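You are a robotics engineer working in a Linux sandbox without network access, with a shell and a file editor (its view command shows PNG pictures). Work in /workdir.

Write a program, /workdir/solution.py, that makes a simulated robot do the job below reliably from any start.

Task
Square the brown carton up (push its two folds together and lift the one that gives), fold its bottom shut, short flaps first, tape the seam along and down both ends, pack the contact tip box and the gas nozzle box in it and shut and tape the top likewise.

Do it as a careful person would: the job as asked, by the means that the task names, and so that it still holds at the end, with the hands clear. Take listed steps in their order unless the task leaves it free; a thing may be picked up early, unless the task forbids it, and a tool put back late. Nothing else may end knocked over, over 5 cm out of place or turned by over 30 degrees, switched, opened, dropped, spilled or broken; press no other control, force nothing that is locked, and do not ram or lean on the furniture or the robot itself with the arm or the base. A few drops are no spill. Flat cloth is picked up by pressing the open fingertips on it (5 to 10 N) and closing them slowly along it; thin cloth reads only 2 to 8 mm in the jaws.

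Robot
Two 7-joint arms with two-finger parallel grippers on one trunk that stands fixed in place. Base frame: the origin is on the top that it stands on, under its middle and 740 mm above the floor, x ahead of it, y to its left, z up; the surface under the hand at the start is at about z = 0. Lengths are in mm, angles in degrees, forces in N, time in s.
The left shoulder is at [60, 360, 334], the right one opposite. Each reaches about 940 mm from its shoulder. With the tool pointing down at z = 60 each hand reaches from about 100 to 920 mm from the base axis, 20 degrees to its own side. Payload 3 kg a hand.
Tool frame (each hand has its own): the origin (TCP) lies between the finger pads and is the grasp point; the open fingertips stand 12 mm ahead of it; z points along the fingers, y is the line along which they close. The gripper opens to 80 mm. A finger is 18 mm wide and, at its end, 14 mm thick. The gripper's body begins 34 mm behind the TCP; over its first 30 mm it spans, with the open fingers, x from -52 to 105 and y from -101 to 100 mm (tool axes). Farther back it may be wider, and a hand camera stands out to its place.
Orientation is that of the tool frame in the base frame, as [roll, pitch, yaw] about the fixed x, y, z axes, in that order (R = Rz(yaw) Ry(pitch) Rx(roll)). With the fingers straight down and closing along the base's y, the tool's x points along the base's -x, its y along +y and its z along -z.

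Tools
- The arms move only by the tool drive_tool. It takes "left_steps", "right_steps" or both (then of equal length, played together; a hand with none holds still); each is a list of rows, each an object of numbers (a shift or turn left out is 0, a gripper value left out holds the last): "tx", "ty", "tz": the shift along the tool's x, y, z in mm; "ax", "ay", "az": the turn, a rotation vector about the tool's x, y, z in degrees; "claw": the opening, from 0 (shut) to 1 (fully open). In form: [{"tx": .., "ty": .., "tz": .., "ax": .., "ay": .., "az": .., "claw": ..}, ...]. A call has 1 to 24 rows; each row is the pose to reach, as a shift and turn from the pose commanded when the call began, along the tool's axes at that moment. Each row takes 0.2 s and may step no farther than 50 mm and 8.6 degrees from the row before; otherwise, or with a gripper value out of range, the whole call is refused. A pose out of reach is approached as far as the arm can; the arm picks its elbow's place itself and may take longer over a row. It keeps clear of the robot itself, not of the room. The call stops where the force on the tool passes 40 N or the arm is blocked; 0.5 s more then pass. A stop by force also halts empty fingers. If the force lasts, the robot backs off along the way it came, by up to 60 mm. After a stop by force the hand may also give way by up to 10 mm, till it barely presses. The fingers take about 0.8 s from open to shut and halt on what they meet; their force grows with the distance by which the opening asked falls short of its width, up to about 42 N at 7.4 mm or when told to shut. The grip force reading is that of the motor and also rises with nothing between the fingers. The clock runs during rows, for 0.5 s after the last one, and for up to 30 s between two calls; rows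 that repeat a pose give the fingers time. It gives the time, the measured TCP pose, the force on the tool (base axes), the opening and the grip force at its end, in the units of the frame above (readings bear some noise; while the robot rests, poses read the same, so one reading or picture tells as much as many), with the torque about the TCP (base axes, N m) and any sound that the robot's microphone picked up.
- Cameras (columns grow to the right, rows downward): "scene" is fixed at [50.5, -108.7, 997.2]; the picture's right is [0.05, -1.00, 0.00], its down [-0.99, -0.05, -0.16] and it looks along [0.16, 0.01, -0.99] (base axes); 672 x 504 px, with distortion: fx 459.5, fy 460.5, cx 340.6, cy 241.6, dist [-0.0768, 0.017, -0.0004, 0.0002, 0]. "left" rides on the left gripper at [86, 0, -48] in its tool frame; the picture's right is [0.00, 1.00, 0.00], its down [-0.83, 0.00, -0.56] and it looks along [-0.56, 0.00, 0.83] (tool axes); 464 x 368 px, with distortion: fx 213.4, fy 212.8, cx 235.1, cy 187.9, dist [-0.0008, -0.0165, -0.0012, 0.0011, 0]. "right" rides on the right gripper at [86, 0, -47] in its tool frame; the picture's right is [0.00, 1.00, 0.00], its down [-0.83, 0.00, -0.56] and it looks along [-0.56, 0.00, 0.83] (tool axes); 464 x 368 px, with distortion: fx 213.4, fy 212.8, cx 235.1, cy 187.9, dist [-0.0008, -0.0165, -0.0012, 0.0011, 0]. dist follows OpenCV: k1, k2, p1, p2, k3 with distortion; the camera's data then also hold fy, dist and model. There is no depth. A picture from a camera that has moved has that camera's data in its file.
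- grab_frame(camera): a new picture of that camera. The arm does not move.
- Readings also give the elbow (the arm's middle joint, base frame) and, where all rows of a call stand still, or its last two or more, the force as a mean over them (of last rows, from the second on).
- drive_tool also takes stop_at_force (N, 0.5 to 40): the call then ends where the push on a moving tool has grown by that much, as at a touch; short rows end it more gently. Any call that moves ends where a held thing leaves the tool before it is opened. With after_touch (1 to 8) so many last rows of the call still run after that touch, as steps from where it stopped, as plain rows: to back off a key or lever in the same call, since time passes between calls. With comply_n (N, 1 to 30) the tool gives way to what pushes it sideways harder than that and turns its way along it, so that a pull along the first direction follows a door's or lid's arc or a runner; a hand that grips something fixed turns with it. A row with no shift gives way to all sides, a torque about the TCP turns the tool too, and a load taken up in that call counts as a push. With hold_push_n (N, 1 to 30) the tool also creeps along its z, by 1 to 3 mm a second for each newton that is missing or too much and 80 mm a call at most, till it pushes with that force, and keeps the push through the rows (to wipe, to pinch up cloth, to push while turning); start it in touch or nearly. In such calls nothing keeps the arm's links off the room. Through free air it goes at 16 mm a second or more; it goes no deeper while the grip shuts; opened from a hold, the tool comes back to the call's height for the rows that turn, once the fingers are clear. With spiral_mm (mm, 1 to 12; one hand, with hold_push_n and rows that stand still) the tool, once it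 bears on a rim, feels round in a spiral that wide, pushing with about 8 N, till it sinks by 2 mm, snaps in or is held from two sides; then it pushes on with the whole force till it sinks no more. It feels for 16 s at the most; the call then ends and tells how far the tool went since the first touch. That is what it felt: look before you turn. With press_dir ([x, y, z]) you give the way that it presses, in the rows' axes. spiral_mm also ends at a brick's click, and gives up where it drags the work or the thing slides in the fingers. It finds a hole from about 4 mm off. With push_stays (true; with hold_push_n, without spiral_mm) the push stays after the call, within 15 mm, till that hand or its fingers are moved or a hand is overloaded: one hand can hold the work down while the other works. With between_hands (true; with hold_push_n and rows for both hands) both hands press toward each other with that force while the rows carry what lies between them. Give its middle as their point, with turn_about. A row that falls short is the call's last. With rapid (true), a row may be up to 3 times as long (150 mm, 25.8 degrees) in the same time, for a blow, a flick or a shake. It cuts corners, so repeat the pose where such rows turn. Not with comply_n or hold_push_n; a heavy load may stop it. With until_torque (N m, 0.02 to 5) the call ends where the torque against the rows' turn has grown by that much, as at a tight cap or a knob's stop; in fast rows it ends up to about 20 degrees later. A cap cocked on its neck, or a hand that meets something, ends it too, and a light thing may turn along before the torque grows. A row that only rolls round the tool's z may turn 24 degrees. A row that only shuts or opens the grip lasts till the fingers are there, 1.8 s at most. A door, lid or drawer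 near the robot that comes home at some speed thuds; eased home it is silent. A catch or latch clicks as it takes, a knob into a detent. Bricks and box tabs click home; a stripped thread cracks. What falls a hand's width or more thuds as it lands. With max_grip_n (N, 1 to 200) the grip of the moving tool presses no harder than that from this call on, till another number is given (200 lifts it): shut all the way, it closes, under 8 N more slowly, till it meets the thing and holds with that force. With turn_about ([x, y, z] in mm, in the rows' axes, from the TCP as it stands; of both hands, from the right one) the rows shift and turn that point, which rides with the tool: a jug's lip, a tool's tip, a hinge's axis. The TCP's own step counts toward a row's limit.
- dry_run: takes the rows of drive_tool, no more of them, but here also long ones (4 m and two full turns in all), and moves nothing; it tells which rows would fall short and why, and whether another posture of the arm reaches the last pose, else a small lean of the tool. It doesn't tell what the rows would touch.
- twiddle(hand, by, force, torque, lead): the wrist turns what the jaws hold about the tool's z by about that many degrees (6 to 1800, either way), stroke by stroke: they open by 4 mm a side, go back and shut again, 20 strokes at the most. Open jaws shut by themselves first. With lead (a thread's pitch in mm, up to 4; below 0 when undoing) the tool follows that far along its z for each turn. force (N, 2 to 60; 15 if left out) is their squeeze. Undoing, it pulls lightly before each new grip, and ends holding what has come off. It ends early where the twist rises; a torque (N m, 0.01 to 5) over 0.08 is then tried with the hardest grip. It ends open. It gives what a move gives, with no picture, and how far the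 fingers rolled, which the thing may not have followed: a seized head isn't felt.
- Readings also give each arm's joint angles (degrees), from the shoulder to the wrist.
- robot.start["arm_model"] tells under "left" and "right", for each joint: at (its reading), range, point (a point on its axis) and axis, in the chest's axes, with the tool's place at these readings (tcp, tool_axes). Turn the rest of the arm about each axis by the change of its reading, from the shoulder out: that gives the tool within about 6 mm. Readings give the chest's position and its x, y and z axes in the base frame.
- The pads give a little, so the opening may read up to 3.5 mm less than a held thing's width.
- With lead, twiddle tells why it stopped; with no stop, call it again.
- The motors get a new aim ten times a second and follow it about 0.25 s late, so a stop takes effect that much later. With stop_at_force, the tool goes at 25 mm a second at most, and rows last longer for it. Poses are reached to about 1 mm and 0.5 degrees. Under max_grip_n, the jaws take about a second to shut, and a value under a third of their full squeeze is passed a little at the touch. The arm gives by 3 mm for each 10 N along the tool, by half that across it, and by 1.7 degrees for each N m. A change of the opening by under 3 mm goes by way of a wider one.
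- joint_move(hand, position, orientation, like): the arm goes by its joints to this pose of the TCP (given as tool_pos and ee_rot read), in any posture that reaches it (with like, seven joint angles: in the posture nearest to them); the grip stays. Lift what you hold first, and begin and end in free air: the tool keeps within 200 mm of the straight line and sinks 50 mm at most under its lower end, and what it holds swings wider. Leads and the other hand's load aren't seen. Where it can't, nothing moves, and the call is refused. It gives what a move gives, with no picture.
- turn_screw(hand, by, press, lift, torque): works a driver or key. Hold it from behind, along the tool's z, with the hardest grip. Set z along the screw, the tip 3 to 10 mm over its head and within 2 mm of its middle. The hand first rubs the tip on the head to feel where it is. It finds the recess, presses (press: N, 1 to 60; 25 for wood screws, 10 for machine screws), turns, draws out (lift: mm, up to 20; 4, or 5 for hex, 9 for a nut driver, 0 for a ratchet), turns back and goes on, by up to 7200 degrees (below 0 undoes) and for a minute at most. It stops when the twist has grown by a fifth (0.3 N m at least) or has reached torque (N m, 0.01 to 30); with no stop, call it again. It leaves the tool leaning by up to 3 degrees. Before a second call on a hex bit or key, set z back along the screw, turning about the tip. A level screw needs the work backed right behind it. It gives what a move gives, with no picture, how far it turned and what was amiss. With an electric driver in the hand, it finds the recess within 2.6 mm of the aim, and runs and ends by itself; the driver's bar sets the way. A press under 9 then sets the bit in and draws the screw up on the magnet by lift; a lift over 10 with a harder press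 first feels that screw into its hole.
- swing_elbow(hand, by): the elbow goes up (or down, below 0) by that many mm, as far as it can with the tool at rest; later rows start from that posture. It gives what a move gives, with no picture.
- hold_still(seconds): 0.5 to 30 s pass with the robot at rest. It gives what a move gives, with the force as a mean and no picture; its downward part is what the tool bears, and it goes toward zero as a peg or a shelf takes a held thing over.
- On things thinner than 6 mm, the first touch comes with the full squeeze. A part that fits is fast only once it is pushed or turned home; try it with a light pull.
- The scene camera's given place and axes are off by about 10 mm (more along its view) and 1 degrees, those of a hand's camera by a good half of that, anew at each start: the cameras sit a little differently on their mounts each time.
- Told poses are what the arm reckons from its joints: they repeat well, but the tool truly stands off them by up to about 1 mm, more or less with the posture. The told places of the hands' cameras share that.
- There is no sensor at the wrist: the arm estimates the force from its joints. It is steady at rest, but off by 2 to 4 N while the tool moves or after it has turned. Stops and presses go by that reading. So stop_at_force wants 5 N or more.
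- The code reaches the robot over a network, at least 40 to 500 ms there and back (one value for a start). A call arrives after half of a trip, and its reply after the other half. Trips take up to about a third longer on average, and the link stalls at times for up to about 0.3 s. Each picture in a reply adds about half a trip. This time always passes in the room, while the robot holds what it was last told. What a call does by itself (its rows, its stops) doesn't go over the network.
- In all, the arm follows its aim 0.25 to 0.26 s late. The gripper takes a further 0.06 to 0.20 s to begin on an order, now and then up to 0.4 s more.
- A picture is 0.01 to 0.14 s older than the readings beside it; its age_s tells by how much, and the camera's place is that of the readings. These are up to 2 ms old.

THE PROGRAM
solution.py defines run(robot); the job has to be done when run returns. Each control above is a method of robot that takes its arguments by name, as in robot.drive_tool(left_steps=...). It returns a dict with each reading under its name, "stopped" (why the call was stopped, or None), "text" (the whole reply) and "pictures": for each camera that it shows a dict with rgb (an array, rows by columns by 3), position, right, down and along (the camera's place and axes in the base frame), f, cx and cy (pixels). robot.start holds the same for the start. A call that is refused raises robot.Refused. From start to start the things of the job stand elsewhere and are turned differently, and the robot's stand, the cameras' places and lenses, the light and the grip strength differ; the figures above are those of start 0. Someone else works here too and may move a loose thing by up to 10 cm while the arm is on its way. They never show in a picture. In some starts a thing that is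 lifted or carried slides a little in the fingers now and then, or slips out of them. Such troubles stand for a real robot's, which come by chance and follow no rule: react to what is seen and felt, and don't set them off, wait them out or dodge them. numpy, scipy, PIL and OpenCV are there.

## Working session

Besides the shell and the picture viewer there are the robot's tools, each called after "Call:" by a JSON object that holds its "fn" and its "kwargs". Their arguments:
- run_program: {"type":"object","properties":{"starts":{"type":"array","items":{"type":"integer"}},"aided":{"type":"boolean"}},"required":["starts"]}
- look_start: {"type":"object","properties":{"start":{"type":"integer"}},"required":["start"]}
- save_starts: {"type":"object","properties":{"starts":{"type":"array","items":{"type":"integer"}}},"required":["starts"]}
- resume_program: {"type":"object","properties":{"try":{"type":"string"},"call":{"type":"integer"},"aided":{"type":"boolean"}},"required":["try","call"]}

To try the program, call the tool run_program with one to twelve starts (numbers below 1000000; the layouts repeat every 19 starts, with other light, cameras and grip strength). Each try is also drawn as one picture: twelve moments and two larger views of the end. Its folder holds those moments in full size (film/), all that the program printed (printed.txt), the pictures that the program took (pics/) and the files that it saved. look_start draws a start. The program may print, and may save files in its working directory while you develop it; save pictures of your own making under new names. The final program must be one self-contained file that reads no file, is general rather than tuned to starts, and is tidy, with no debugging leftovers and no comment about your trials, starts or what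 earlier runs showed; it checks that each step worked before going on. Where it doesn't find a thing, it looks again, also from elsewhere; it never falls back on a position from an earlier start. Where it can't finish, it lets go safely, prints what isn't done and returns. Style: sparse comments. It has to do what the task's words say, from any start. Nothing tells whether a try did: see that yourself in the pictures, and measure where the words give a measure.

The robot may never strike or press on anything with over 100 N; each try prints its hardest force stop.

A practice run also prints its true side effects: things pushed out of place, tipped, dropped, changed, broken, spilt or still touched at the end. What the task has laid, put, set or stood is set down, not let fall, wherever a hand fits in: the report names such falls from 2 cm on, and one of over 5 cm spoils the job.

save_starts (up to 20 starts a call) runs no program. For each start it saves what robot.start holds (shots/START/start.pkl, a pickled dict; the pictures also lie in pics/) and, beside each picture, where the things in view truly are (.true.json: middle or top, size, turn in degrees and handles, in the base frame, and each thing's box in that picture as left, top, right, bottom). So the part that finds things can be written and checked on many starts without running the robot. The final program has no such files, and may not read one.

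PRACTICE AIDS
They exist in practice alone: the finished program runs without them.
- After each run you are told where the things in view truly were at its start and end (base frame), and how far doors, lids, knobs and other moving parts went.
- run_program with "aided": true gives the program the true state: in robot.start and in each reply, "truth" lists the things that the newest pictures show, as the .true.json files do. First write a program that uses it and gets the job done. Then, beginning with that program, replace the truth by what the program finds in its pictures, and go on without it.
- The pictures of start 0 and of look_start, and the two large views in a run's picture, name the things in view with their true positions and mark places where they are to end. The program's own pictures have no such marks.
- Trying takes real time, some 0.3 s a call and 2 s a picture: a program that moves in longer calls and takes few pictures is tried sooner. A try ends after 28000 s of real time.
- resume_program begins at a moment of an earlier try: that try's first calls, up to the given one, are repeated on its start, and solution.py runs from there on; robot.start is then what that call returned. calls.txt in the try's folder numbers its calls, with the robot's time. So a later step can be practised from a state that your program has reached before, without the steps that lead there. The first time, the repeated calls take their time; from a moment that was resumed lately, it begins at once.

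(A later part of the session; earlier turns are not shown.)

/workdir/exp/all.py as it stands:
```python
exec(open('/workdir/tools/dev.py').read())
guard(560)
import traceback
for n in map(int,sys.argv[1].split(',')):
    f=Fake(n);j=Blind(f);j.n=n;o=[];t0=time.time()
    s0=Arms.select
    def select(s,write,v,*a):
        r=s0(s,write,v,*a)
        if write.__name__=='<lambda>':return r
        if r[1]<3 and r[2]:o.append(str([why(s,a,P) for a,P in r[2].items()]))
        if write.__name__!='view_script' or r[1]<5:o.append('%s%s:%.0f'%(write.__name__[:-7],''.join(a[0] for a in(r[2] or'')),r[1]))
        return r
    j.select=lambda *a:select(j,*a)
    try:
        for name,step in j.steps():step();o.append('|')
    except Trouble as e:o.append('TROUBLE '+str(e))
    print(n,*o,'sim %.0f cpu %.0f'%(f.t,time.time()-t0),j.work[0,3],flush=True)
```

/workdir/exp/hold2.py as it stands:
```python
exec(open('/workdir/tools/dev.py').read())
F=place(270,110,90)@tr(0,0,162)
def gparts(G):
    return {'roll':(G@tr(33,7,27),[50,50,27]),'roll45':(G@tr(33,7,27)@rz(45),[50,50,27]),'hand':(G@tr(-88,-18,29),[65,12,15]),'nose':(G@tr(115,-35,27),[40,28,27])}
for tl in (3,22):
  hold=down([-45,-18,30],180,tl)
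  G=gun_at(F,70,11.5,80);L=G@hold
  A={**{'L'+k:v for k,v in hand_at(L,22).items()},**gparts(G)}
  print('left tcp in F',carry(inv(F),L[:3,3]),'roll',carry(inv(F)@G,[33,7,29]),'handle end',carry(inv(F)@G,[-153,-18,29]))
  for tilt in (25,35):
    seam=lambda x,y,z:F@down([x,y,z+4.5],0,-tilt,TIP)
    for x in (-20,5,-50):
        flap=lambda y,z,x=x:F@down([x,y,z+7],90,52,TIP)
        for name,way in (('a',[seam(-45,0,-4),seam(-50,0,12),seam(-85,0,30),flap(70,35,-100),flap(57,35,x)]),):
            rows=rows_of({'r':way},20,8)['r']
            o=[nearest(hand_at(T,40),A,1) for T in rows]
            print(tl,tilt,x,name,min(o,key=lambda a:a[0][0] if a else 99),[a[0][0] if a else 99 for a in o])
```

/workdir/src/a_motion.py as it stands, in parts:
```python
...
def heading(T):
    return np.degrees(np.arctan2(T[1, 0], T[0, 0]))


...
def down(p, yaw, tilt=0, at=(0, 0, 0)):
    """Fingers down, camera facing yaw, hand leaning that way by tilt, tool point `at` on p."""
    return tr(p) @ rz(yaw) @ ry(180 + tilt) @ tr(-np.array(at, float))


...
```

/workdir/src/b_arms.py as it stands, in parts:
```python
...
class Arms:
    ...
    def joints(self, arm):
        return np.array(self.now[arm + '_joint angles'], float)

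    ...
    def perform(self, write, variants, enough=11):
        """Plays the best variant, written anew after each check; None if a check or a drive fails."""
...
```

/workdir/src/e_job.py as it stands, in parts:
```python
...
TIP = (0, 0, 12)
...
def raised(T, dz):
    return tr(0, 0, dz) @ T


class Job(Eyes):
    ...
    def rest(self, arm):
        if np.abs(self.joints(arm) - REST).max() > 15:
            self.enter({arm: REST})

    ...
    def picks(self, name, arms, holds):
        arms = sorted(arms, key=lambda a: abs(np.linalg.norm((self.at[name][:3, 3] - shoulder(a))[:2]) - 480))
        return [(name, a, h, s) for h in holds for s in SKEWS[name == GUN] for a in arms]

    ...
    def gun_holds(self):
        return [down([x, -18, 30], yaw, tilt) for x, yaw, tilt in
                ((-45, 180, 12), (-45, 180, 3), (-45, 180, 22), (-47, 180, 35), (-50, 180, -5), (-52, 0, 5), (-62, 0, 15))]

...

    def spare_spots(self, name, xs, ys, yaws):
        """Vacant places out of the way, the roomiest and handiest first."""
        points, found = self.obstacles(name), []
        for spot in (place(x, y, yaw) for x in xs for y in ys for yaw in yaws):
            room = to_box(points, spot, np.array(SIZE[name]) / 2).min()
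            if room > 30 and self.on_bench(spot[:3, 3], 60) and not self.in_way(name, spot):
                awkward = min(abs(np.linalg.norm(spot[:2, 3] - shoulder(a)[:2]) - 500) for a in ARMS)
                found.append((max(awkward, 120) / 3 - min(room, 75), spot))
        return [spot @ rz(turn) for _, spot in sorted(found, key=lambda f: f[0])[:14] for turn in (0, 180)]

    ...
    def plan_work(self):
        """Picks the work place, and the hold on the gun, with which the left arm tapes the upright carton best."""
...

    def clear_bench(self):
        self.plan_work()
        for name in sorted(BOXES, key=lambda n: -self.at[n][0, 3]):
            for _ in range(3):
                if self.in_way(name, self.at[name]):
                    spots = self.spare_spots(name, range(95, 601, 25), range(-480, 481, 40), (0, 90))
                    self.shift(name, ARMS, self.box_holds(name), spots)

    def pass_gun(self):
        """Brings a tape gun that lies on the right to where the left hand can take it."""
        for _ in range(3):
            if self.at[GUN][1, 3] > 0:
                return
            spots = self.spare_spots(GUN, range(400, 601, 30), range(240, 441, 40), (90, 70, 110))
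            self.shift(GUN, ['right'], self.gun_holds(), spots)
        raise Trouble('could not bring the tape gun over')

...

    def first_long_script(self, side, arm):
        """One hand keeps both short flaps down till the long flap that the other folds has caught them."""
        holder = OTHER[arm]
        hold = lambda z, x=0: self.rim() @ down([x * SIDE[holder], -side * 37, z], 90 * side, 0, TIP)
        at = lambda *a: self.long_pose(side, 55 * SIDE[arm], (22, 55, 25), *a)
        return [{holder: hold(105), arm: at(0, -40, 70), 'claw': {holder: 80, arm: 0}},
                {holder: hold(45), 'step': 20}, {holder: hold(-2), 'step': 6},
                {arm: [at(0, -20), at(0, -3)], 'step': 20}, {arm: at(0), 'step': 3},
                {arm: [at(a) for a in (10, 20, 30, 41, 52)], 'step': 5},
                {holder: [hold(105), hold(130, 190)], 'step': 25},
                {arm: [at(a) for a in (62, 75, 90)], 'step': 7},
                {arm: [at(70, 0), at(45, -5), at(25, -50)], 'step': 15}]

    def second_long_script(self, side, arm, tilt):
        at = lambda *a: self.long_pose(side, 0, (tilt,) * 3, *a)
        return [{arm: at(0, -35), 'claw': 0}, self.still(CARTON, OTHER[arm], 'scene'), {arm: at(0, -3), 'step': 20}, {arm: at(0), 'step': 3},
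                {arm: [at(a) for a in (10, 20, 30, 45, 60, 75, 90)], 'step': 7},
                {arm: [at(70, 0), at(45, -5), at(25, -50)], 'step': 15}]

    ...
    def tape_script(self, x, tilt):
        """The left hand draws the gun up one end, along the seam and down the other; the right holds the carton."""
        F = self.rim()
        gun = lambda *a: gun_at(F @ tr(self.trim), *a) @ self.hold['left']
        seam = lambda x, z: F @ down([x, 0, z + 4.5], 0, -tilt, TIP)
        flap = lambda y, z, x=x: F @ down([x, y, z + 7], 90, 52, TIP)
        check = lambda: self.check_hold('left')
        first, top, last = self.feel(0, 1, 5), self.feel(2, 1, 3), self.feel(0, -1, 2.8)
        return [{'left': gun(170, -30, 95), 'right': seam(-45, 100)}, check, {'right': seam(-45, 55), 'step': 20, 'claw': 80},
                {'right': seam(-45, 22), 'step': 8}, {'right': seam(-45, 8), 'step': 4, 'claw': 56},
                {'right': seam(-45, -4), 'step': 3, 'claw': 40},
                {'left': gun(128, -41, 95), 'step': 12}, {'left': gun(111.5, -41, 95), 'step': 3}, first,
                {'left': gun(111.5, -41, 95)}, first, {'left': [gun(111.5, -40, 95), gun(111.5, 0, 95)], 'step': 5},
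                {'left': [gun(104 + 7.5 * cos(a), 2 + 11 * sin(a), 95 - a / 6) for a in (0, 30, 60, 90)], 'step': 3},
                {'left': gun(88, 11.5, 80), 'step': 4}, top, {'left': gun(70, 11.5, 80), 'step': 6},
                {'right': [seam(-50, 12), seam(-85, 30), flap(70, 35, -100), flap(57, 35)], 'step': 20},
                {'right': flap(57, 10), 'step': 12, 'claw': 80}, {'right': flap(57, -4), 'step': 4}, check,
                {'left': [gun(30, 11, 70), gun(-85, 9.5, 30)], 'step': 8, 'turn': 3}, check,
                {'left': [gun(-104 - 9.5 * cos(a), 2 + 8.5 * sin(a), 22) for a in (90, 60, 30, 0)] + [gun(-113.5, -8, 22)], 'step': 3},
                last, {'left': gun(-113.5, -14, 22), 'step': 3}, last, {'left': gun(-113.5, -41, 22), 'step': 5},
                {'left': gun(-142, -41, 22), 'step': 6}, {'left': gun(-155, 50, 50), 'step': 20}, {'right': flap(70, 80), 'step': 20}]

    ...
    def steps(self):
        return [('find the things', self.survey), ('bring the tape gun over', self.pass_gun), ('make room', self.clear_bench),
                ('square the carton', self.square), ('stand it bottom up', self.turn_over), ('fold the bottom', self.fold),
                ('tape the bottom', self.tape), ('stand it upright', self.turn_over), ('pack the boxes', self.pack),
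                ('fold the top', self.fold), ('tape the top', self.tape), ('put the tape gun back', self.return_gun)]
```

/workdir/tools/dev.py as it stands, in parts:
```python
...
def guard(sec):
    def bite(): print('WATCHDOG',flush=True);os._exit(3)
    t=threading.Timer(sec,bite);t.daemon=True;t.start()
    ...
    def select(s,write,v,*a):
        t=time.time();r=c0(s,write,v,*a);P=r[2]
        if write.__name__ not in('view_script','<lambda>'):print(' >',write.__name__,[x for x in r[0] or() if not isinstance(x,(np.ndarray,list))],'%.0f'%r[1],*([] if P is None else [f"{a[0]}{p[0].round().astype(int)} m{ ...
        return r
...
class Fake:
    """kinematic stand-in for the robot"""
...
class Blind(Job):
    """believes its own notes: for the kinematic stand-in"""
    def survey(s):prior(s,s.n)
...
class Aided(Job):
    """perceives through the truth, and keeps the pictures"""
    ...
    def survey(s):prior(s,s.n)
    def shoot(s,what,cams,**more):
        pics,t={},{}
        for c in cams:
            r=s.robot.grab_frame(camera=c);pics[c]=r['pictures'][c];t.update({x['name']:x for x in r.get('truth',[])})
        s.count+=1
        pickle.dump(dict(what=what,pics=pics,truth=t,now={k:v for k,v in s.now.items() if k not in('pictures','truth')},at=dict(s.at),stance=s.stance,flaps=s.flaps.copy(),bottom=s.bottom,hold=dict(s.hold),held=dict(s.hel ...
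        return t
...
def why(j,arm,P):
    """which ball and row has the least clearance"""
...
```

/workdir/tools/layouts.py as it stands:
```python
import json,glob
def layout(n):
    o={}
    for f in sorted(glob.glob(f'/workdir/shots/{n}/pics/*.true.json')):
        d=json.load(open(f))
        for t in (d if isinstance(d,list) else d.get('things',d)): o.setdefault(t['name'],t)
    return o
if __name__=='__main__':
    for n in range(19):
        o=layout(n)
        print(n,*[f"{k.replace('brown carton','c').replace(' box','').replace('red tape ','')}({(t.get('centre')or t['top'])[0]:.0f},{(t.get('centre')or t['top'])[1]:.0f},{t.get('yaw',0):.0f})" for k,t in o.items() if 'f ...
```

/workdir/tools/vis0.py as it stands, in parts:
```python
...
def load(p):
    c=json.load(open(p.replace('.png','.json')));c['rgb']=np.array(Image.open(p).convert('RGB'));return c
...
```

View /workdir/v/b.png

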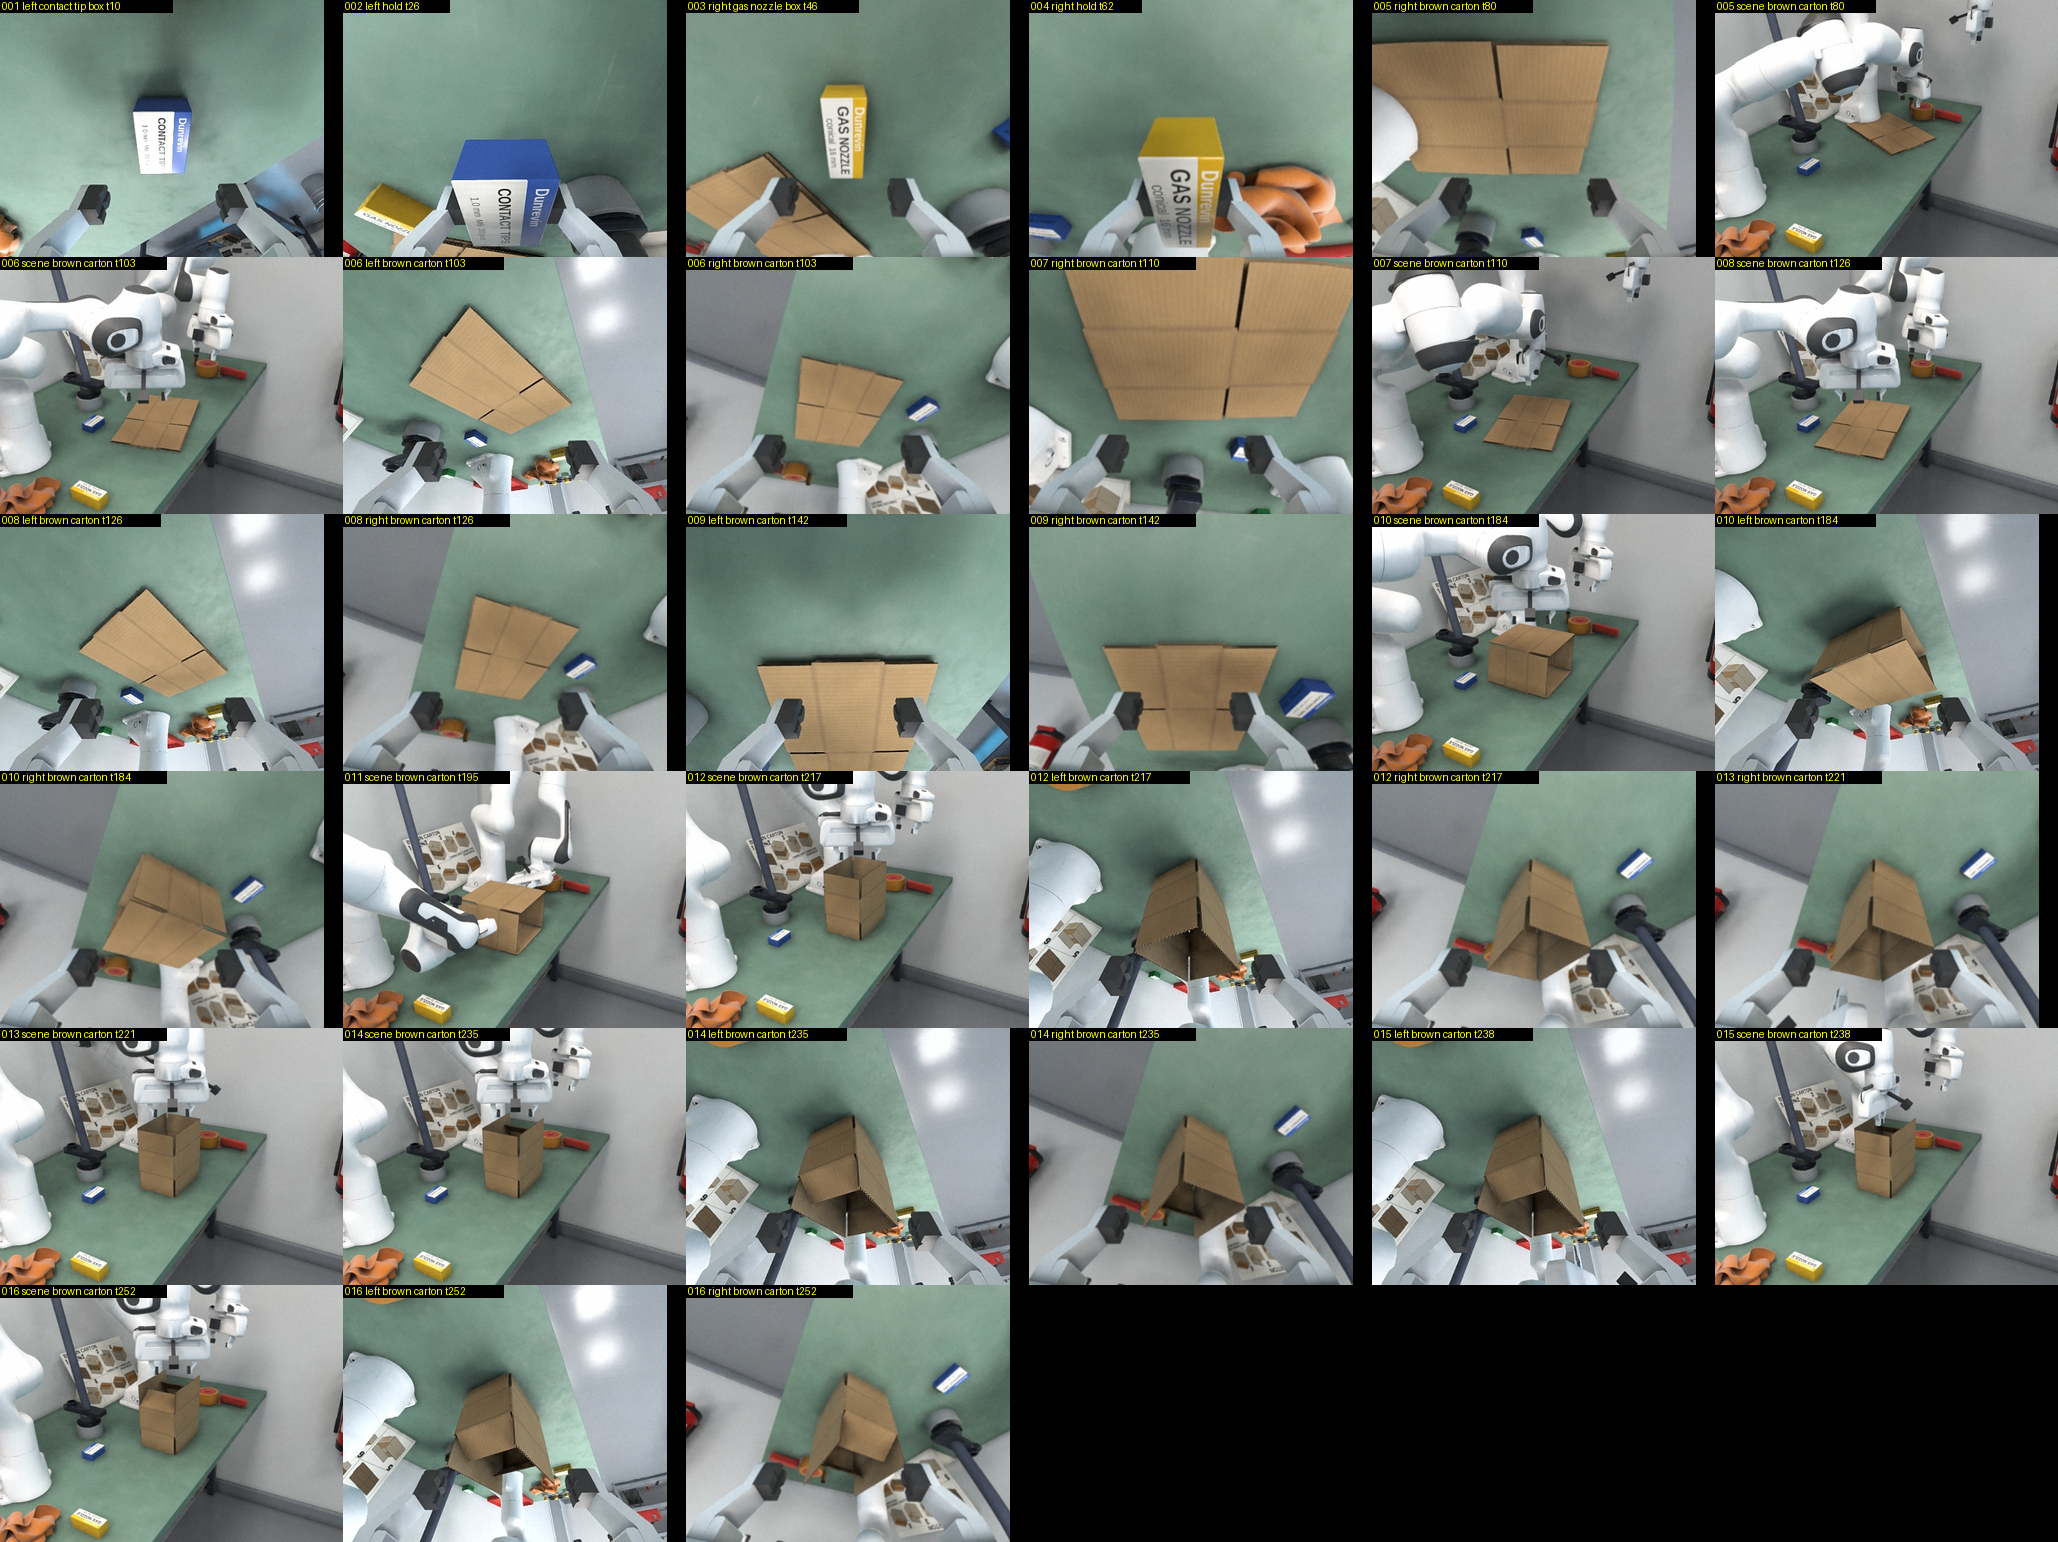

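View /workdir/v/a.png

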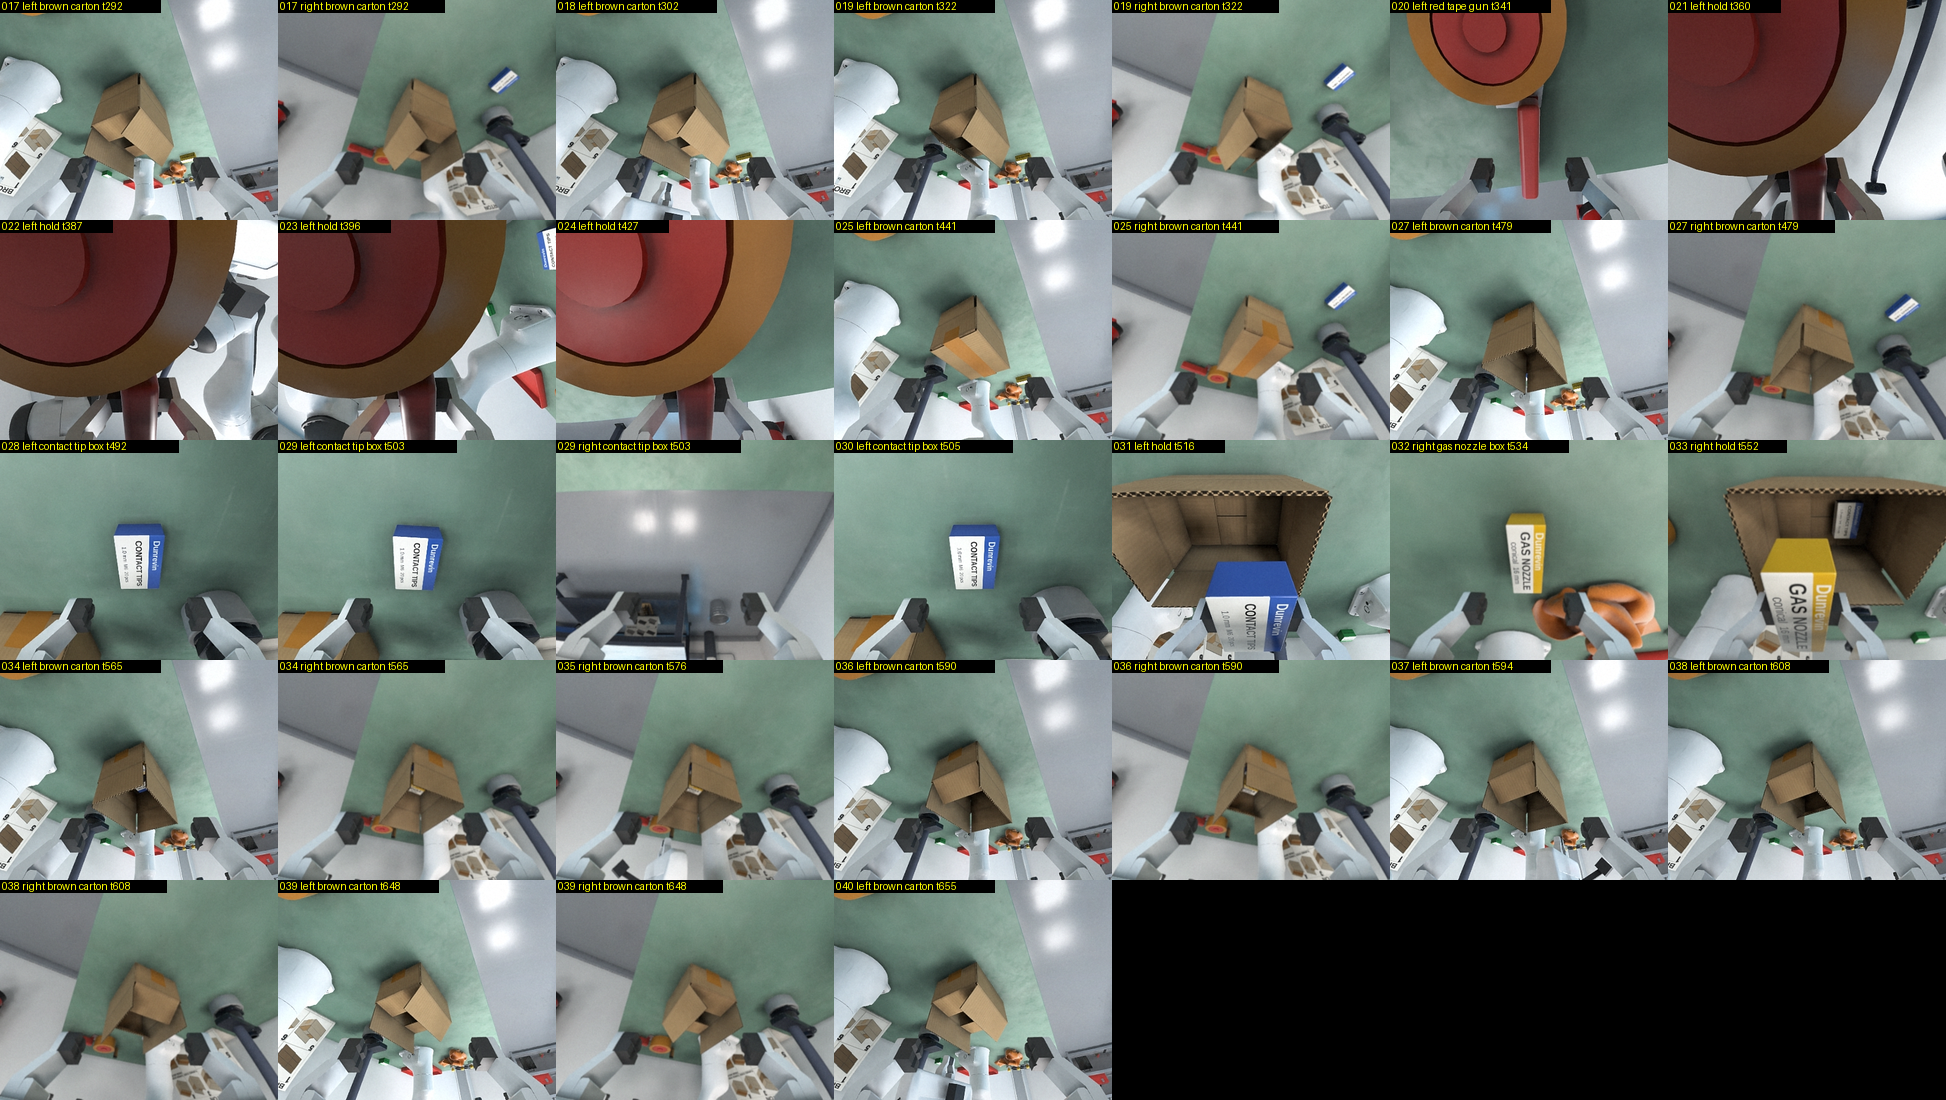

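```bash
cd /workdir; cat /tmp/all.txt | sed 's/first_long/fl/g;s/second_long/sl/g;s/short/s/g'; python3 - <<'E'
import pickle,numpy as np
for n in range(19):
    s=pickle.load(open(f'shots/{n}/start.pkl','rb'));print(n,np.round(s['left_tool_pos']),np.round(s['right_tool_pos']),np.round(s['pictures']['scene']['position']),end=' | ' if n%2==0 else '\n')
print({k:v for k,v in s['pictures']['left'].items() if k!='rgb'})
E
```

```text
7 | | pick:-99 ["right row 1/8 c-31 leeway -10 [(-31, 'stump', 0), (126, 'contact tip box', 17)]"] pickr:-49 pick:-99 ["right row 1/8 c-31 leeway -10 [(-31, 'stump', 0), (126, 'contact tip box', 17)]"] pickr:-49 pick:-99 pick:-99 ["left row 4/8 c-12 leeway 16 [(87, 'contact tip box', 17), (115, 'table', 0)]"] pickl:-5 ["right row 4/8 c-8 leeway 1 [(-8, 'stump', 0), (87, 'contact tip box', 17)]"] pickr:-3 ["left row 4/8 c-14 leeway 15 [(89, 'contact tip box', 17), (117, 'table', 0)]"] pickl:-6 ["right row 4/8 c-10 leeway -2 [(-10, 'stump', 0), (89, 'contact tip box', 17)]"] pickr:-4 pick:-99 pick:-99 pick:-99 pick:-99 pickl:6 ["right row 7/8 c13 leeway 0 [(13, 'stump', 0), (142, 'contact tip box', 17)]"] pickr:1 ["left row 4/8 c-44 leeway 49 [(77, 'table', 0), (83, 'contact tip box', 17)]"] pickl:-21 ["right row 4/8 c-40 leeway -4 [(-40, 'stump', 0), (63, 'table', 0)]"] pickr:-19 pickl:9 pickr:8 pickl:9 putl:10 ["left row 2/8 c-17 leeway 1 [(108, 'gas nozzle box', 17), (132, 'leaflet', 20)]"] pickl:-8 ["right row 2/8 c-17 leeway 8 [(29, 'stump', 0), (108, 'gas nozzle box', 17)]"] pickr:-8 ["left row 2/8 c-17 leeway 1 [(108, 'gas nozzle box', 17), (132, 'leaflet', 24)]"] pickl:-8 ["right row 2/8 c-17 leeway 8 [(29, 'stump', 0), (108, 'gas nozzle box', 17)]"] pickr:-8 ["left row 7/8 c-5 leeway 1 [(101, 'stump', 0), (139, 'leaflet', 20)]"] pickl:-1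 ["right row 7/8 c-4 leeway 11 [(114, 'leaflet', 12), (128, 'stump', 0)]"] pickr:-1 pick:-99 pick:-99 ["left row 2/8 c-33 leeway -11 [(84, 'stump', 0), (104, 'gas nozzle box', 17)]"] pickl:-15 ["right row 2/8 c-33 leeway 14 [(64, 'stump', 0), (104, 'gas nozzle box', 17)]"] pickr:-15 ["left row 7/8 c-5 leeway 7 [(91, 'stump', 0), (138, 'leaflet', 24)]"] pickl:-1 ["right row 5/8 c-5 leeway 18 [(109, 'gas nozzle box', 17), (114, 'stump', 0)]"] pickr:-1 ["left row 0/8 c-4 leeway 1 [(133, 'contact tip box', 17), (141, 'gas nozzle box', 17)]"] pickl:-1 ["right row 4/8 c0 leeway 1 [(41, 'stump', 0), (80, 'gas nozzle box', 17)]"] pickr:1 ["left row 7/8 c-37 leeway 2 [(71, 'stump', 0), (134, 'leaflet', 24)]"] pickl:-17 ["right row 7/8 c-37 leeway 30 [(131, 'leaflet', 12), (139, 'gas nozzle box', 17)]"] pickr:-17 ["left row 7/8 c-3 leeway 39 [(118, 'contact tip box', 17), (129, 'gas nozzle box', 17)]"] pickl:-0 ["right row 0/8 c-11 leeway 3 [(-11, 'stump', 0), (100, 'contact tip box', 17)]"] pickr:-4 ["left row 7/8 c-36 leeway 5 [(30, 'stump', 0), (129, 'gas nozzle box', 17)]"] pickl:-17 ["right row 7/8 c-36 leeway 42 [(111, 'leaflet', 12), (130, 'gas nozzle box', 17)]"] pickr:-17 ["right row 4/8 c0 leeway 1 [(41, 'stump', 0), (80, 'gas nozzle box', 17)]"] pickr:1 putr:15 | dragr:14 squarelr:6 | rolllr:11 | sl:11 sr:14 fllr:16 slr:14 | pickl:8 tapelr:8 putl:10 | rolllr:11 | pickl:13 packl:13 pickr:13 packr:15 | sl:8 sr:14 fllr:15 slr:14 | pickl:10 ["left row 0/70 c79 leeway 22 [(79, 'stump', 0), (142, 'brown carton', 17)]", "right row 35/70 c0 leeway 16 [(60, 'stump', 0), (102, 'brown carton', 17)]"] tapelr:2 putl:10 | | sim 708 cpu 49 300.0
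8 | ["right row 4/8 c3 leeway 1 [(3, 'stump', 0), (80, 'red tape gun', 17)]"] pickr:2 pickr:4 ["right row 3/8 c7 leeway -1 [(7, 'stump', 0), (75, 'red tape gun', 17)]"] pickr:0 ["right row 3/8 c1 leeway 0 [(1, 'stump', 0), (63, 'red tape gun', 17)]"] pickr:1 pickr:4 pickr:4 ["right row 4/8 c0 leeway 2 [(0, 'stump', 0), (70, 'red tape gun', 17)]"] pickr:1 ["right row 4/8 c3 leeway 1 [(3, 'stump', 0), (80, 'red tape gun', 17)]"] pickr:2 ["right row 0/7 c79 leeway 1 [(107, 'leaflet', 34), (190, 'table', 0)]"] putr:2 | pickl:15 pickr:15 pickr:15 putr:14 ["left row 2/8 c-7 leeway 2 [(108, 'gas nozzle box', 17), (137, 'stump', 0)]"] pickl:-3 ["right row 2/8 c-7 leeway 21 [(93, 'stump', 0), (108, 'gas nozzle box', 17)]"] pickr:-3 pickl:5 pickr:6 ["left row 4/8 c-6 leeway 9 [(56, 'stump', 0), (87, 'gas nozzle box', 17)]"] pickl:-2 ["right row 4/8 c-6 leeway 0 [(87, 'gas nozzle box', 17), (122, 'table', 0)]"] pickr:-2 ["left row 4/8 c-6 leeway 13 [(87, 'gas nozzle box', 17), (122, 'table', 0)]"] pickl:-2 ["right row 4/8 c-6 leeway 4 [(87, 'gas nozzle box', 17), (89, 'stump', 0)]"] pickr:-2 ["left row 6/8 c-4 leeway 17 [(26, 'stump', 0), (130, 'gas nozzle box', 17)]"] pickl:-1 ["right row 6/8 c-4 leeway 10 [(90, 'stump', 0), (130, 'gas nozzle box', 17)]"] pickr:-1 pickl:10 pickl:9 putl:12 | dragl:13 squarelr:6 | rolllr:8 | sr:8 sr:16 fllr:15 slr:14 | pickl:16 ["left row 0/70 c49 leeway 27 [(49, 'stump', 0), (158, 'brown carton', 17)]", "right row 35/70 c-37 leeway 11 [(45, 'stump', 0), (102, 'brown carton', 17)]"] tapelr:-19 TROUBLE the arms cannot follow the planned move sim 340 cpu 31 250.0
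0 | ["right row 2/8 c-8 leeway 4 [(-8, 'stump', 0), (99, 'red tape gun', 17)]"] pickr:-3 ["right row 4/8 c2 leeway 7 [(2, 'stump', 0), (77, 'red tape gun', 17)]"] pickr:2 ["right row 5/8 c-25 leeway -1 [(-25, 'stump', 0), (94, 'red tape gun', 17)]"] pickr:-11 ["right row 3/8 c-24 leeway -3 [(-24, 'stump', 0), (61, 'red tape gun', 17)]"] pickr:-11 pickr:4 pickr:3 ["right row 4/8 c-2 leeway 4 [(-2, 'stump', 0), (70, 'red tape gun', 17)]"] pickr:-0 ["right row 2/8 c-8 leeway 4 [(-8, 'stump', 0), (99, 'red tape gun', 17)]"] pickr:-3 TROUBLE the arms cannot follow the planned move sim 7 cpu 2 300.0
6 | pickr:9 pickr:6 pickr:9 pickr:8 putr:12 | pickl:15 pickl:15 putl:14 ["left row 2/8 c-14 leeway 9 [(108, 'contact tip box', 17), (124, 'stump', 0)]"] pickl:-6 ["right row 2/8 c-14 leeway 12 [(95, 'stump', 0), (108, 'contact tip box', 17)]"] pickr:-6 ["left row 2/8 c-14 leeway 8 [(93, 'stump', 0), (108, 'contact tip box', 17)]"] pickl:-6 ["right row 2/8 c-14 leeway 12 [(95, 'stump', 0), (108, 'contact tip box', 17)]"] pickr:-6 ["left row 4/8 c1 leeway 9 [(61, 'stump', 0), (87, 'contact tip box', 17)]"] pickl:1 ["right row 3/8 c1 leeway 33 [(87, 'contact tip box', 17), (115, 'table', 0)]"] pickr:1 ["left row 1/8 c-34 leeway 12 [(112, 'stump', 0), (118, 'contact tip box', 17)]"] pickl:-16 ["right row 2/8 c-33 leeway 15 [(103, 'contact tip box', 17), (111, 'stump', 0)]"] pickr:-16 ["left row 2/8 c-30 leeway 9 [(50, 'stump', 0), (104, 'contact tip box', 17)]"] pickl:-14 ["right row 2/8 c-30 leeway 16 [(104, 'contact tip box', 17), (111, 'stump', 0)]"] pickr:-14 ["left row 5/8 c-2 leeway 2 [(81, 'stump', 0), (109, 'contact tip box', 17)]"] pickl:0 ["right row 5/8 c-2 leeway 6 [(109, 'contact tip box', 17), (124, 'stump', 0)]"] pickr:0 ["left row 4/8 c3 leeway -3 [(44, 'stump', 0), (84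, 'contact tip box', 17)]"] pickl:-2 pick:-99 ["left row 5/8 c-17 leeway 24 [(102, 'contact tip box', 17), (118, 'brown carton', 17)]"] pickl:-8 ["right row 5/8 c-17 leeway 4 [(92, 'stump', 0), (102, 'contact tip box', 17)]"] pickr:-8 ["left row 0/8 c-14 leeway 2 [(-14, 'stump', 0), (97, 'table', 0)]"] pickl:-6 ["right row 7/8 c-15 leeway 7 [(133, 'contact tip box', 17), (139, 'table', 0)]"] pickr:-6 ["left row 6/8 c-1 leeway 37 [(110, 'brown carton', 17), (115, 'contact tip box', 17)]"] pickl:0 ["right row 6/8 c-1 leeway 2 [(60, 'stump', 0), (110, 'brown carton', 17)]"] pickr:0 ["right row 3/8 c1 leeway 33 [(87, 'contact tip box', 17), (115, 'table', 0)]"] pickr:1 putr:13 | dragl:11 squarelr:6 | rolllr:9 | sr:11 sr:16 fllr:15 slr:15 | pickl:16 ["left row 1/71 c52 leeway 32 [(52, 'stump', 0), (158, 'brown carton', 17)]", "right row 35/71 c-22 leeway 14 [(41, 'stump', 0), (102, 'brown carton', 17)]"] tapelr:-11 TROUBLE the arms cannot follow the planned move sim 359 cpu 30 265.0
16 | pickr:13 pickr:13 putr:11 | pickl:9 pickl:9 putl:14 pickl:8 pickr:13 pickr:13 putr:13 | dragl:11 squarelr:6 | rolllr:9 | sr:11 sr:16 fllr:15 slr:15 | pickl:16 ["left row 1/71 c52 leeway 32 [(52, 'stump', 0), (158, 'brown carton', 17)]", "right row 35/71 c-22 leeway 14 [(41, 'stump', 0), (102, 'brown carton', 17)]"] tapelr:-11 TROUBLE the arms cannot follow the planned move sim 366 cpu 27 265.0
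2 | pickr:12 pickr:12 putr:11 | pickl:14 pickl:14 putl:14 pickl:14 pickl:14 putl:14 | dragl:13 squarelr:6 | rolllr:9 | sr:13 sr:16 fllr:16 slr:15 | pickl:15 ["left row 15/70 c33 leeway 16 [(33, 'stump', 0), (162, 'brown carton', 17)]", "right row 35/70 c-8 leeway 15 [(41, 'stump', 0), (102, 'brown carton', 17)]"] tapelr:-3 TROUBLE the arms cannot follow the planned move sim 351 cpu 30 280.0
1 | | pickl:15 pickr:9 pickr:9 putr:11 | dragr:13 squarelr:5 | rolllr:8 | sl:8 sr:14 fllr:15 slr:15 | pickl:7 ["left row 0/71 c71 leeway 27 [(71, 'stump', 0), (142, 'brown carton', 17)]", "right row 35/71 c-15 leeway 14 [(40, 'stump', 0), (102, 'brown carton', 17)]"] tapelr:-7 TROUBLE the arms cannot follow the planned move sim 273 cpu 21 273.0
0 [630. -36. 299.] [ 398. -472.  250.] [  50. -109.  997.] | 1 [504. 314. 251.] [ 544. -130.  290.] [ 627. -612.  490.]
2 [662.  42. 319.] [ 452. -497.  302.] [  74.   94. 1022.] | 3 [487. 276. 295.] [516. -97. 234.] [ 717. -610.  430.]
4 [376. 555. 268.] [481.  63. 271.] [ 535. -594.  459.] | 5 [516. 429. 269.] [577.   1. 273.] [ 695. -706.  413.]
6 [598. -62. 313.] [ 468. -504.  332.] [  10. -151. 1012.] | 7 [310. 430. 335.] [626. -13. 239.] [  691. -1018.   505.]
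8 [638.  -8. 335.] [ 371. -544.  317.] [-89. -13. 882.] | 9 [565. 302. 339.] [ 592. -175.  240.] [ 802. -573.  376.]
10 [524. 324. 343.] [ 655. -115.  294.] [ 849. -609.  323.] | 11 [477. 413. 290.] [ 694. -360.  240.] [-91.   9. 880.]
12 [501. 447. 287.] [662.  28. 250.] [ 646. -657.  417.] | 13 [391. 534. 329.] [485.  -0. 311.] [ 830. -859.  614.]
14 [585. 343. 280.] [640. -90. 297.] [ 805. -984.  469.] | 15 [376. 469. 341.] [540.  50. 261.] [ 336. -605.  498.]
16 [562. -58. 340.] [ 398. -541.  304.] [-621.  573.  545.] | 17 [561. 215. 270.] [ 657. -237.  288.] [ 811. -699.  338.]
18 [459. 321. 296.] [ 529. -117.  318.] [  896. -1202.   770.] | {'position': array([373.2, 320.6, 344.6]), 'right': array([ 1.e-03,  1.e+00, -6.e-04]), 'down': array([ 8.269e-01, -5.000e-04,  5.623e-01]), 'along': array([ 0.5623, -0.0011, -0.8269]), 'f': 213.4, 'cx': 235.1, 'cy': 187.9, 'fy': 212.8, 'dist': array([-0.0008, -0.0165, -0.0012,  0.0011,  0.    ]), 'model': 'radial', 'age_s': 0.017}
```

```bash
cd /workdir; pkill -f exp/all.py; cat > exp/t1.py <<'E'
exec(open('/workdir/tools/dev.py').read())
for n in (0,8):
    f=Fake(n);j=Blind(f);j.n=n;j.survey()
    for a in ARMS:j.rest(a)
    spots=j.spare_spots(GUN, range(400, 601, 30), range(240, 441, 40), (90, 70, 110))
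    print(len(spots),[(int(s[0,3]),int(s[1,3]),int(heading(s))) for s in spots[::2]])
    for h in j.gun_holds():
        r=j.select(j.pick_script,j.picks(GUN,['right'],[h]),9)
        p=j.select(lambda T: [{'right': raised(T, 62)}, {'right': [T, T @ tr(0, 0, -62)]}], [(T@h,) for T in spots], 9)
        print('%.0f %.0f'%(r[1],p[1]),why(j,'right',p[2]['right']) if p[2] else '')
E
python3 exp/t1.py; python3 - <<'E'
s=open('/workdir/exp/hold2.py').read()
s=s.replace("flap(70,35,-100),flap(57,35,x)","F@down([-95,40,42],90,25,TIP),flap(57,35,x)").replace("(25,35)","(30,)")
exec(s)
E
```

```text
28 [(490, 440, 109), (520, 360, 109), (520, 400, 89), (520, 400, 109), (520, 440, 89), (520, 440, 109), (550, 320, 89), (550, 320, 109), (550, 360, 89), (550, 360, 109), (550, 400, 89), (550, 400, 70), (550, 400, 109), (550, 440, 89)]
-3 2 right row 3/7 c44 leeway 1 [(44, 'leaflet', 13), (128, 'table', 0)]
2 -99 
-11 14 right row 6/7 c48 leeway 17 [(48, 'leaflet', 14), (178, 'table', 0)]
-11 14 right row 6/7 c37 leeway 19 [(37, 'leaflet', 15), (155, 'table', 0)]
4 -99 
3 -99 
-0 -99 
28 [(490, 440, 109), (520, 360, 109), (520, 400, 89), (520, 400, 109), (520, 440, 89), (520, 440, 109), (550, 320, 89), (550, 320, 109), (550, 360, 89), (550, 360, 109), (550, 400, 89), (550, 400, 70), (550, 400, 109), (550, 440, 89)]
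2 2 right row 0/7 c79 leeway 1 [(134, 'leaflet', 13), (190, 'table', 0)]
4 -99 
0 14 right row 6/7 c53 leeway 17 [(98, 'leaflet', 19), (178, 'table', 0)]
1 14 right row 6/7 c74 leeway 19 [(102, 'leaflet', 15), (155, 'table', 0)]
4 -99 
4 -99 
1 -99 
left tcp in F [ 69.2  -1.  200.2] roll [107.4   0.  127.8] handle end [ 50.5   0.  306.6]
3 30 -20 a [(7, 'body2', 'Lbody')] [15, 28, 43, 40, 45, 35, 21, 9, 7, 10, 10, 16, 33, 36, 35, 34, 29, 35, 41, 42]
3 30 5 a [(7, 'body2', 'Lbody')] [15, 28, 43, 40, 45, 35, 21, 9, 7, 10, 10, 16, 33, 36, 35, 34, 26, 30, 31, 37, 33, 25]
3 30 -50 a [(7, 'body2', 'Lbody')] [15, 28, 43, 40, 45, 35, 21, 9, 7, 10, 10, 16, 33, 36, 35, 34, 33, 39, 44, 52]
left tcp in F [ 69.2  -1.  200.2] roll [107.4   0.  127.8] handle end [ 50.5   0.  306.6]
22 30 -20 a [(10, 'body2', 'Lbody')] [20, 29, 42, 39, 41, 39, 24, 10, 10, 13, 12, 22, 33, 36, 35, 34, 29, 35, 41, 42]
22 30 5 a [(10, 'body2', 'Lbody')] [20, 29, 42, 39, 41, 39, 24, 10, 10, 13, 12, 22, 33, 36, 35, 34, 26, 30, 31, 37, 33, 25]
22 30 -50 a [(10, 'body2', 'Lbody')] [20, 29, 42, 39, 41, 39, 24, 10, 10, 13, 12, 22, 33, 36, 35, 34, 33, 39, 44, 52]
```

```bash
cd /workdir; python3 - <<'E'
s=open('/workdir/exp/hold2.py').read()
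s=s.replace("flap(70,35,-100),flap(57,35,x)","F@down([-115,45,42],90,35,TIP),flap(57,35,x)").replace("(25,35)","(30,)").replace("(-20,5,-50)","(-20,)").replace("seam(-85,0,30)","seam(-95,0,30)")
exec(s)
s=open('src/e_job.py').read()
def rep(a,b,n=1):
    global s
    assert s.count(a)>=1,a
    s=s.replace(a,b)
rep("seam(-85, 30), flap(70, 35, -100), flap(57, 35)","seam(-95, 30), F @ down([-115, 45, 42], 90, 35, TIP), flap(57, 35)")
rep("def spare_spots(self, name, xs, ys, yaws):","def spare_spots(self, name, arms, xs, ys, yaws):")
rep("- 500) for a in ARMS)\n                found","- 500) for a in arms)\n                found")
rep("self.spare_spots(name, range","self.spare_spots(name, ARMS, range")
rep("self.spare_spots(GUN, range(400, 601, 30), range(240, 441, 40), (90, 70, 110))","self.spare_spots(GUN, ['right'], range(400, 601, 20), range(220, 441, 20), (90, 70, 110))")
rep("    def clear_bench(self):\n        self.plan_work()\n","    def clear_bench(self):\n")
rep("('find the things', self.survey), ","('find the things', self.survey), ('choose the work place', self.plan_work),\n                ")
open('src/e_job.py','w').write(s)
s=open('exp/all.py').read()
rep("if r[1]<3 and r[2]:","if write.__name__=='pick_script' and sys._getframe(2).f_code.co_name=='shift':return r\n        if r[1]<2 and r[2]:")
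rep("guard(560)","guard(1500)")
open('exp/all.py','w').write(s)
E
cat > exp/survey0.py <<'E'
exec(open('/workdir/tools/dev.py').read())
def poses(j,k):
    for arm in ARMS:
        s=SIDE[arm]
        V=[[(380,230,430,-10,20),(400,250,430,-10,10)],[(400,470,420,190,15),(430,450,420,180,5)],[(400,200,400,215,0),(430,220,420,200,0)]][k]
        r=j.perform(lambda x,y,z,yaw,t:[{arm:down([x,y*s,z],yaw*s,t),'claw':80}],V,6)
        print(arm,k,r,j.joints(arm).round())
def go(robot,n):
    guard(500);j=Aided(robot);j.n=n
    j.bounds=np.array([[-280,-690],[745,690.]]);j.room['low']=(tr(500,0,130),np.array([330,900,130]))
    if not isinstance(robot,Fake):j.shoot('survey',['scene',*ARMS])
    for k in range(3):
        poses(j,k)
        if not isinstance(robot,Fake):j.shoot('survey',['scene',*ARMS])
    print(j.now['time'])
if __name__=='__main__':
    for n in (0,7,11):go(Fake(n),n)
E
python3 exp/survey0.py;  (OMP_NUM_THREADS=1 timeout 1500 python3 exp/all.py 8,0,6,16,2,7,1,4,3,5,9,10,11,12,13,14,15,17,18 > /tmp/all.txt 2>&1 &)
```

```text
left tcp in F [ 69.2  -1.  200.2] roll [107.4   0.  127.8] handle end [ 50.5   0.  306.6]
3 30 -20 a [(15, 'bump', 'Lbody')] [15, 26, 39, 91, 77, 62, 48, 35, 24, 19, 25, 28, 29, 38, 53, 71, 89, 107, 113, 44, 43, 46, 42]
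left tcp in F [ 69.2  -1.  200.2] roll [107.4   0.  127.8] handle end [ 50.5   0.  306.6]
22 30 -20 a [(20, 'bump', 'Lbody')] [20, 28, 39, 98, 84, 50, 52, 38, 25, 22, 28, 30, 32, 45, 63, 81, 99, 117, 123, 44, 43, 46, 42]
left 0 (380, 230, 430, -10, 20) [ 21. -25.  -0. 128.   3.  97.  10.]
right 0 (380, 230, 430, -10, 20) [ 21. -25.  -0. 128.   3.  97.  10.]
left 1 (400, 470, 420, 190, 15) [  28.  -59.  -35.  148.  -35.   72. -158.]
right 1 (400, 470, 420, 190, 15) [  28.  -59.  -35.  148.  -35.   72. -158.]
left 2 (400, 200, 400, 215, 0) [  20.  -33.    4.  141.    2.   73. -122.]
right 2 (400, 200, 400, 215, 0) [  20.  -33.    4.  141.    2.   73. -122.]
24.07766303567094
left 0 (380, 230, 430, -10, 20) [ 38. -26. -15. 128.  -1.  97.  16.]
right 0 (380, 230, 430, -10, 20) [ 21. -25.  -0. 128.   3.  97.  10.]
left 1 (400, 470, 420, 190, 15) [  28.  -59.  -35.  148.  -35.   72. -158.]
right 1 (400, 470, 420, 190, 15) [  28.  -59.  -35.  148.  -35.   72. -158.]
left 2 (400, 200, 400, 215, 0) [  20.  -33.    4.  141.    2.   73. -122.]
right 2 (400, 200, 400, 215, 0) [  20.  -33.    4.  141.    2.   73. -122.]
23.84935482815668
left 0 (380, 230, 430, -10, 20) [ 21. -25.  -0. 128.   3.  97.  10.]
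right 0 (380, 230, 430, -10, 20) [ 21. -25.  -0. 128.   3.  97.  10.]
left 1 (400, 470, 420, 190, 15) [  28.  -59.  -35.  148.  -35.   72. -158.]
right 1 (400, 470, 420, 190, 15) [  28.  -59.  -35.  148.  -35.   72. -158.]
left 2 (400, 200, 400, 215, 0) [  20.  -33.    4.  141.    2.   73. -122.]
right 2 (400, 200, 400, 215, 0) [  20.  -33.    4.  141.    2.   73. -122.]
23.784329702337605
```

```bash
cd /workdir; sed -i 's/(400,470,420,190,15),(430,450,420,180,5)/(460,470,400,190,5),(430,450,420,180,5)/' exp/survey0.py; cat > solution.py <<'E'
def run(robot):
    g={'__name__':'x'};exec(open('/workdir/exp/survey0.py').read(),g)
    import sys;sys.stdout=open('log.txt','w')
    g['go'](robot,0)
E
```

```text
(no output)
```

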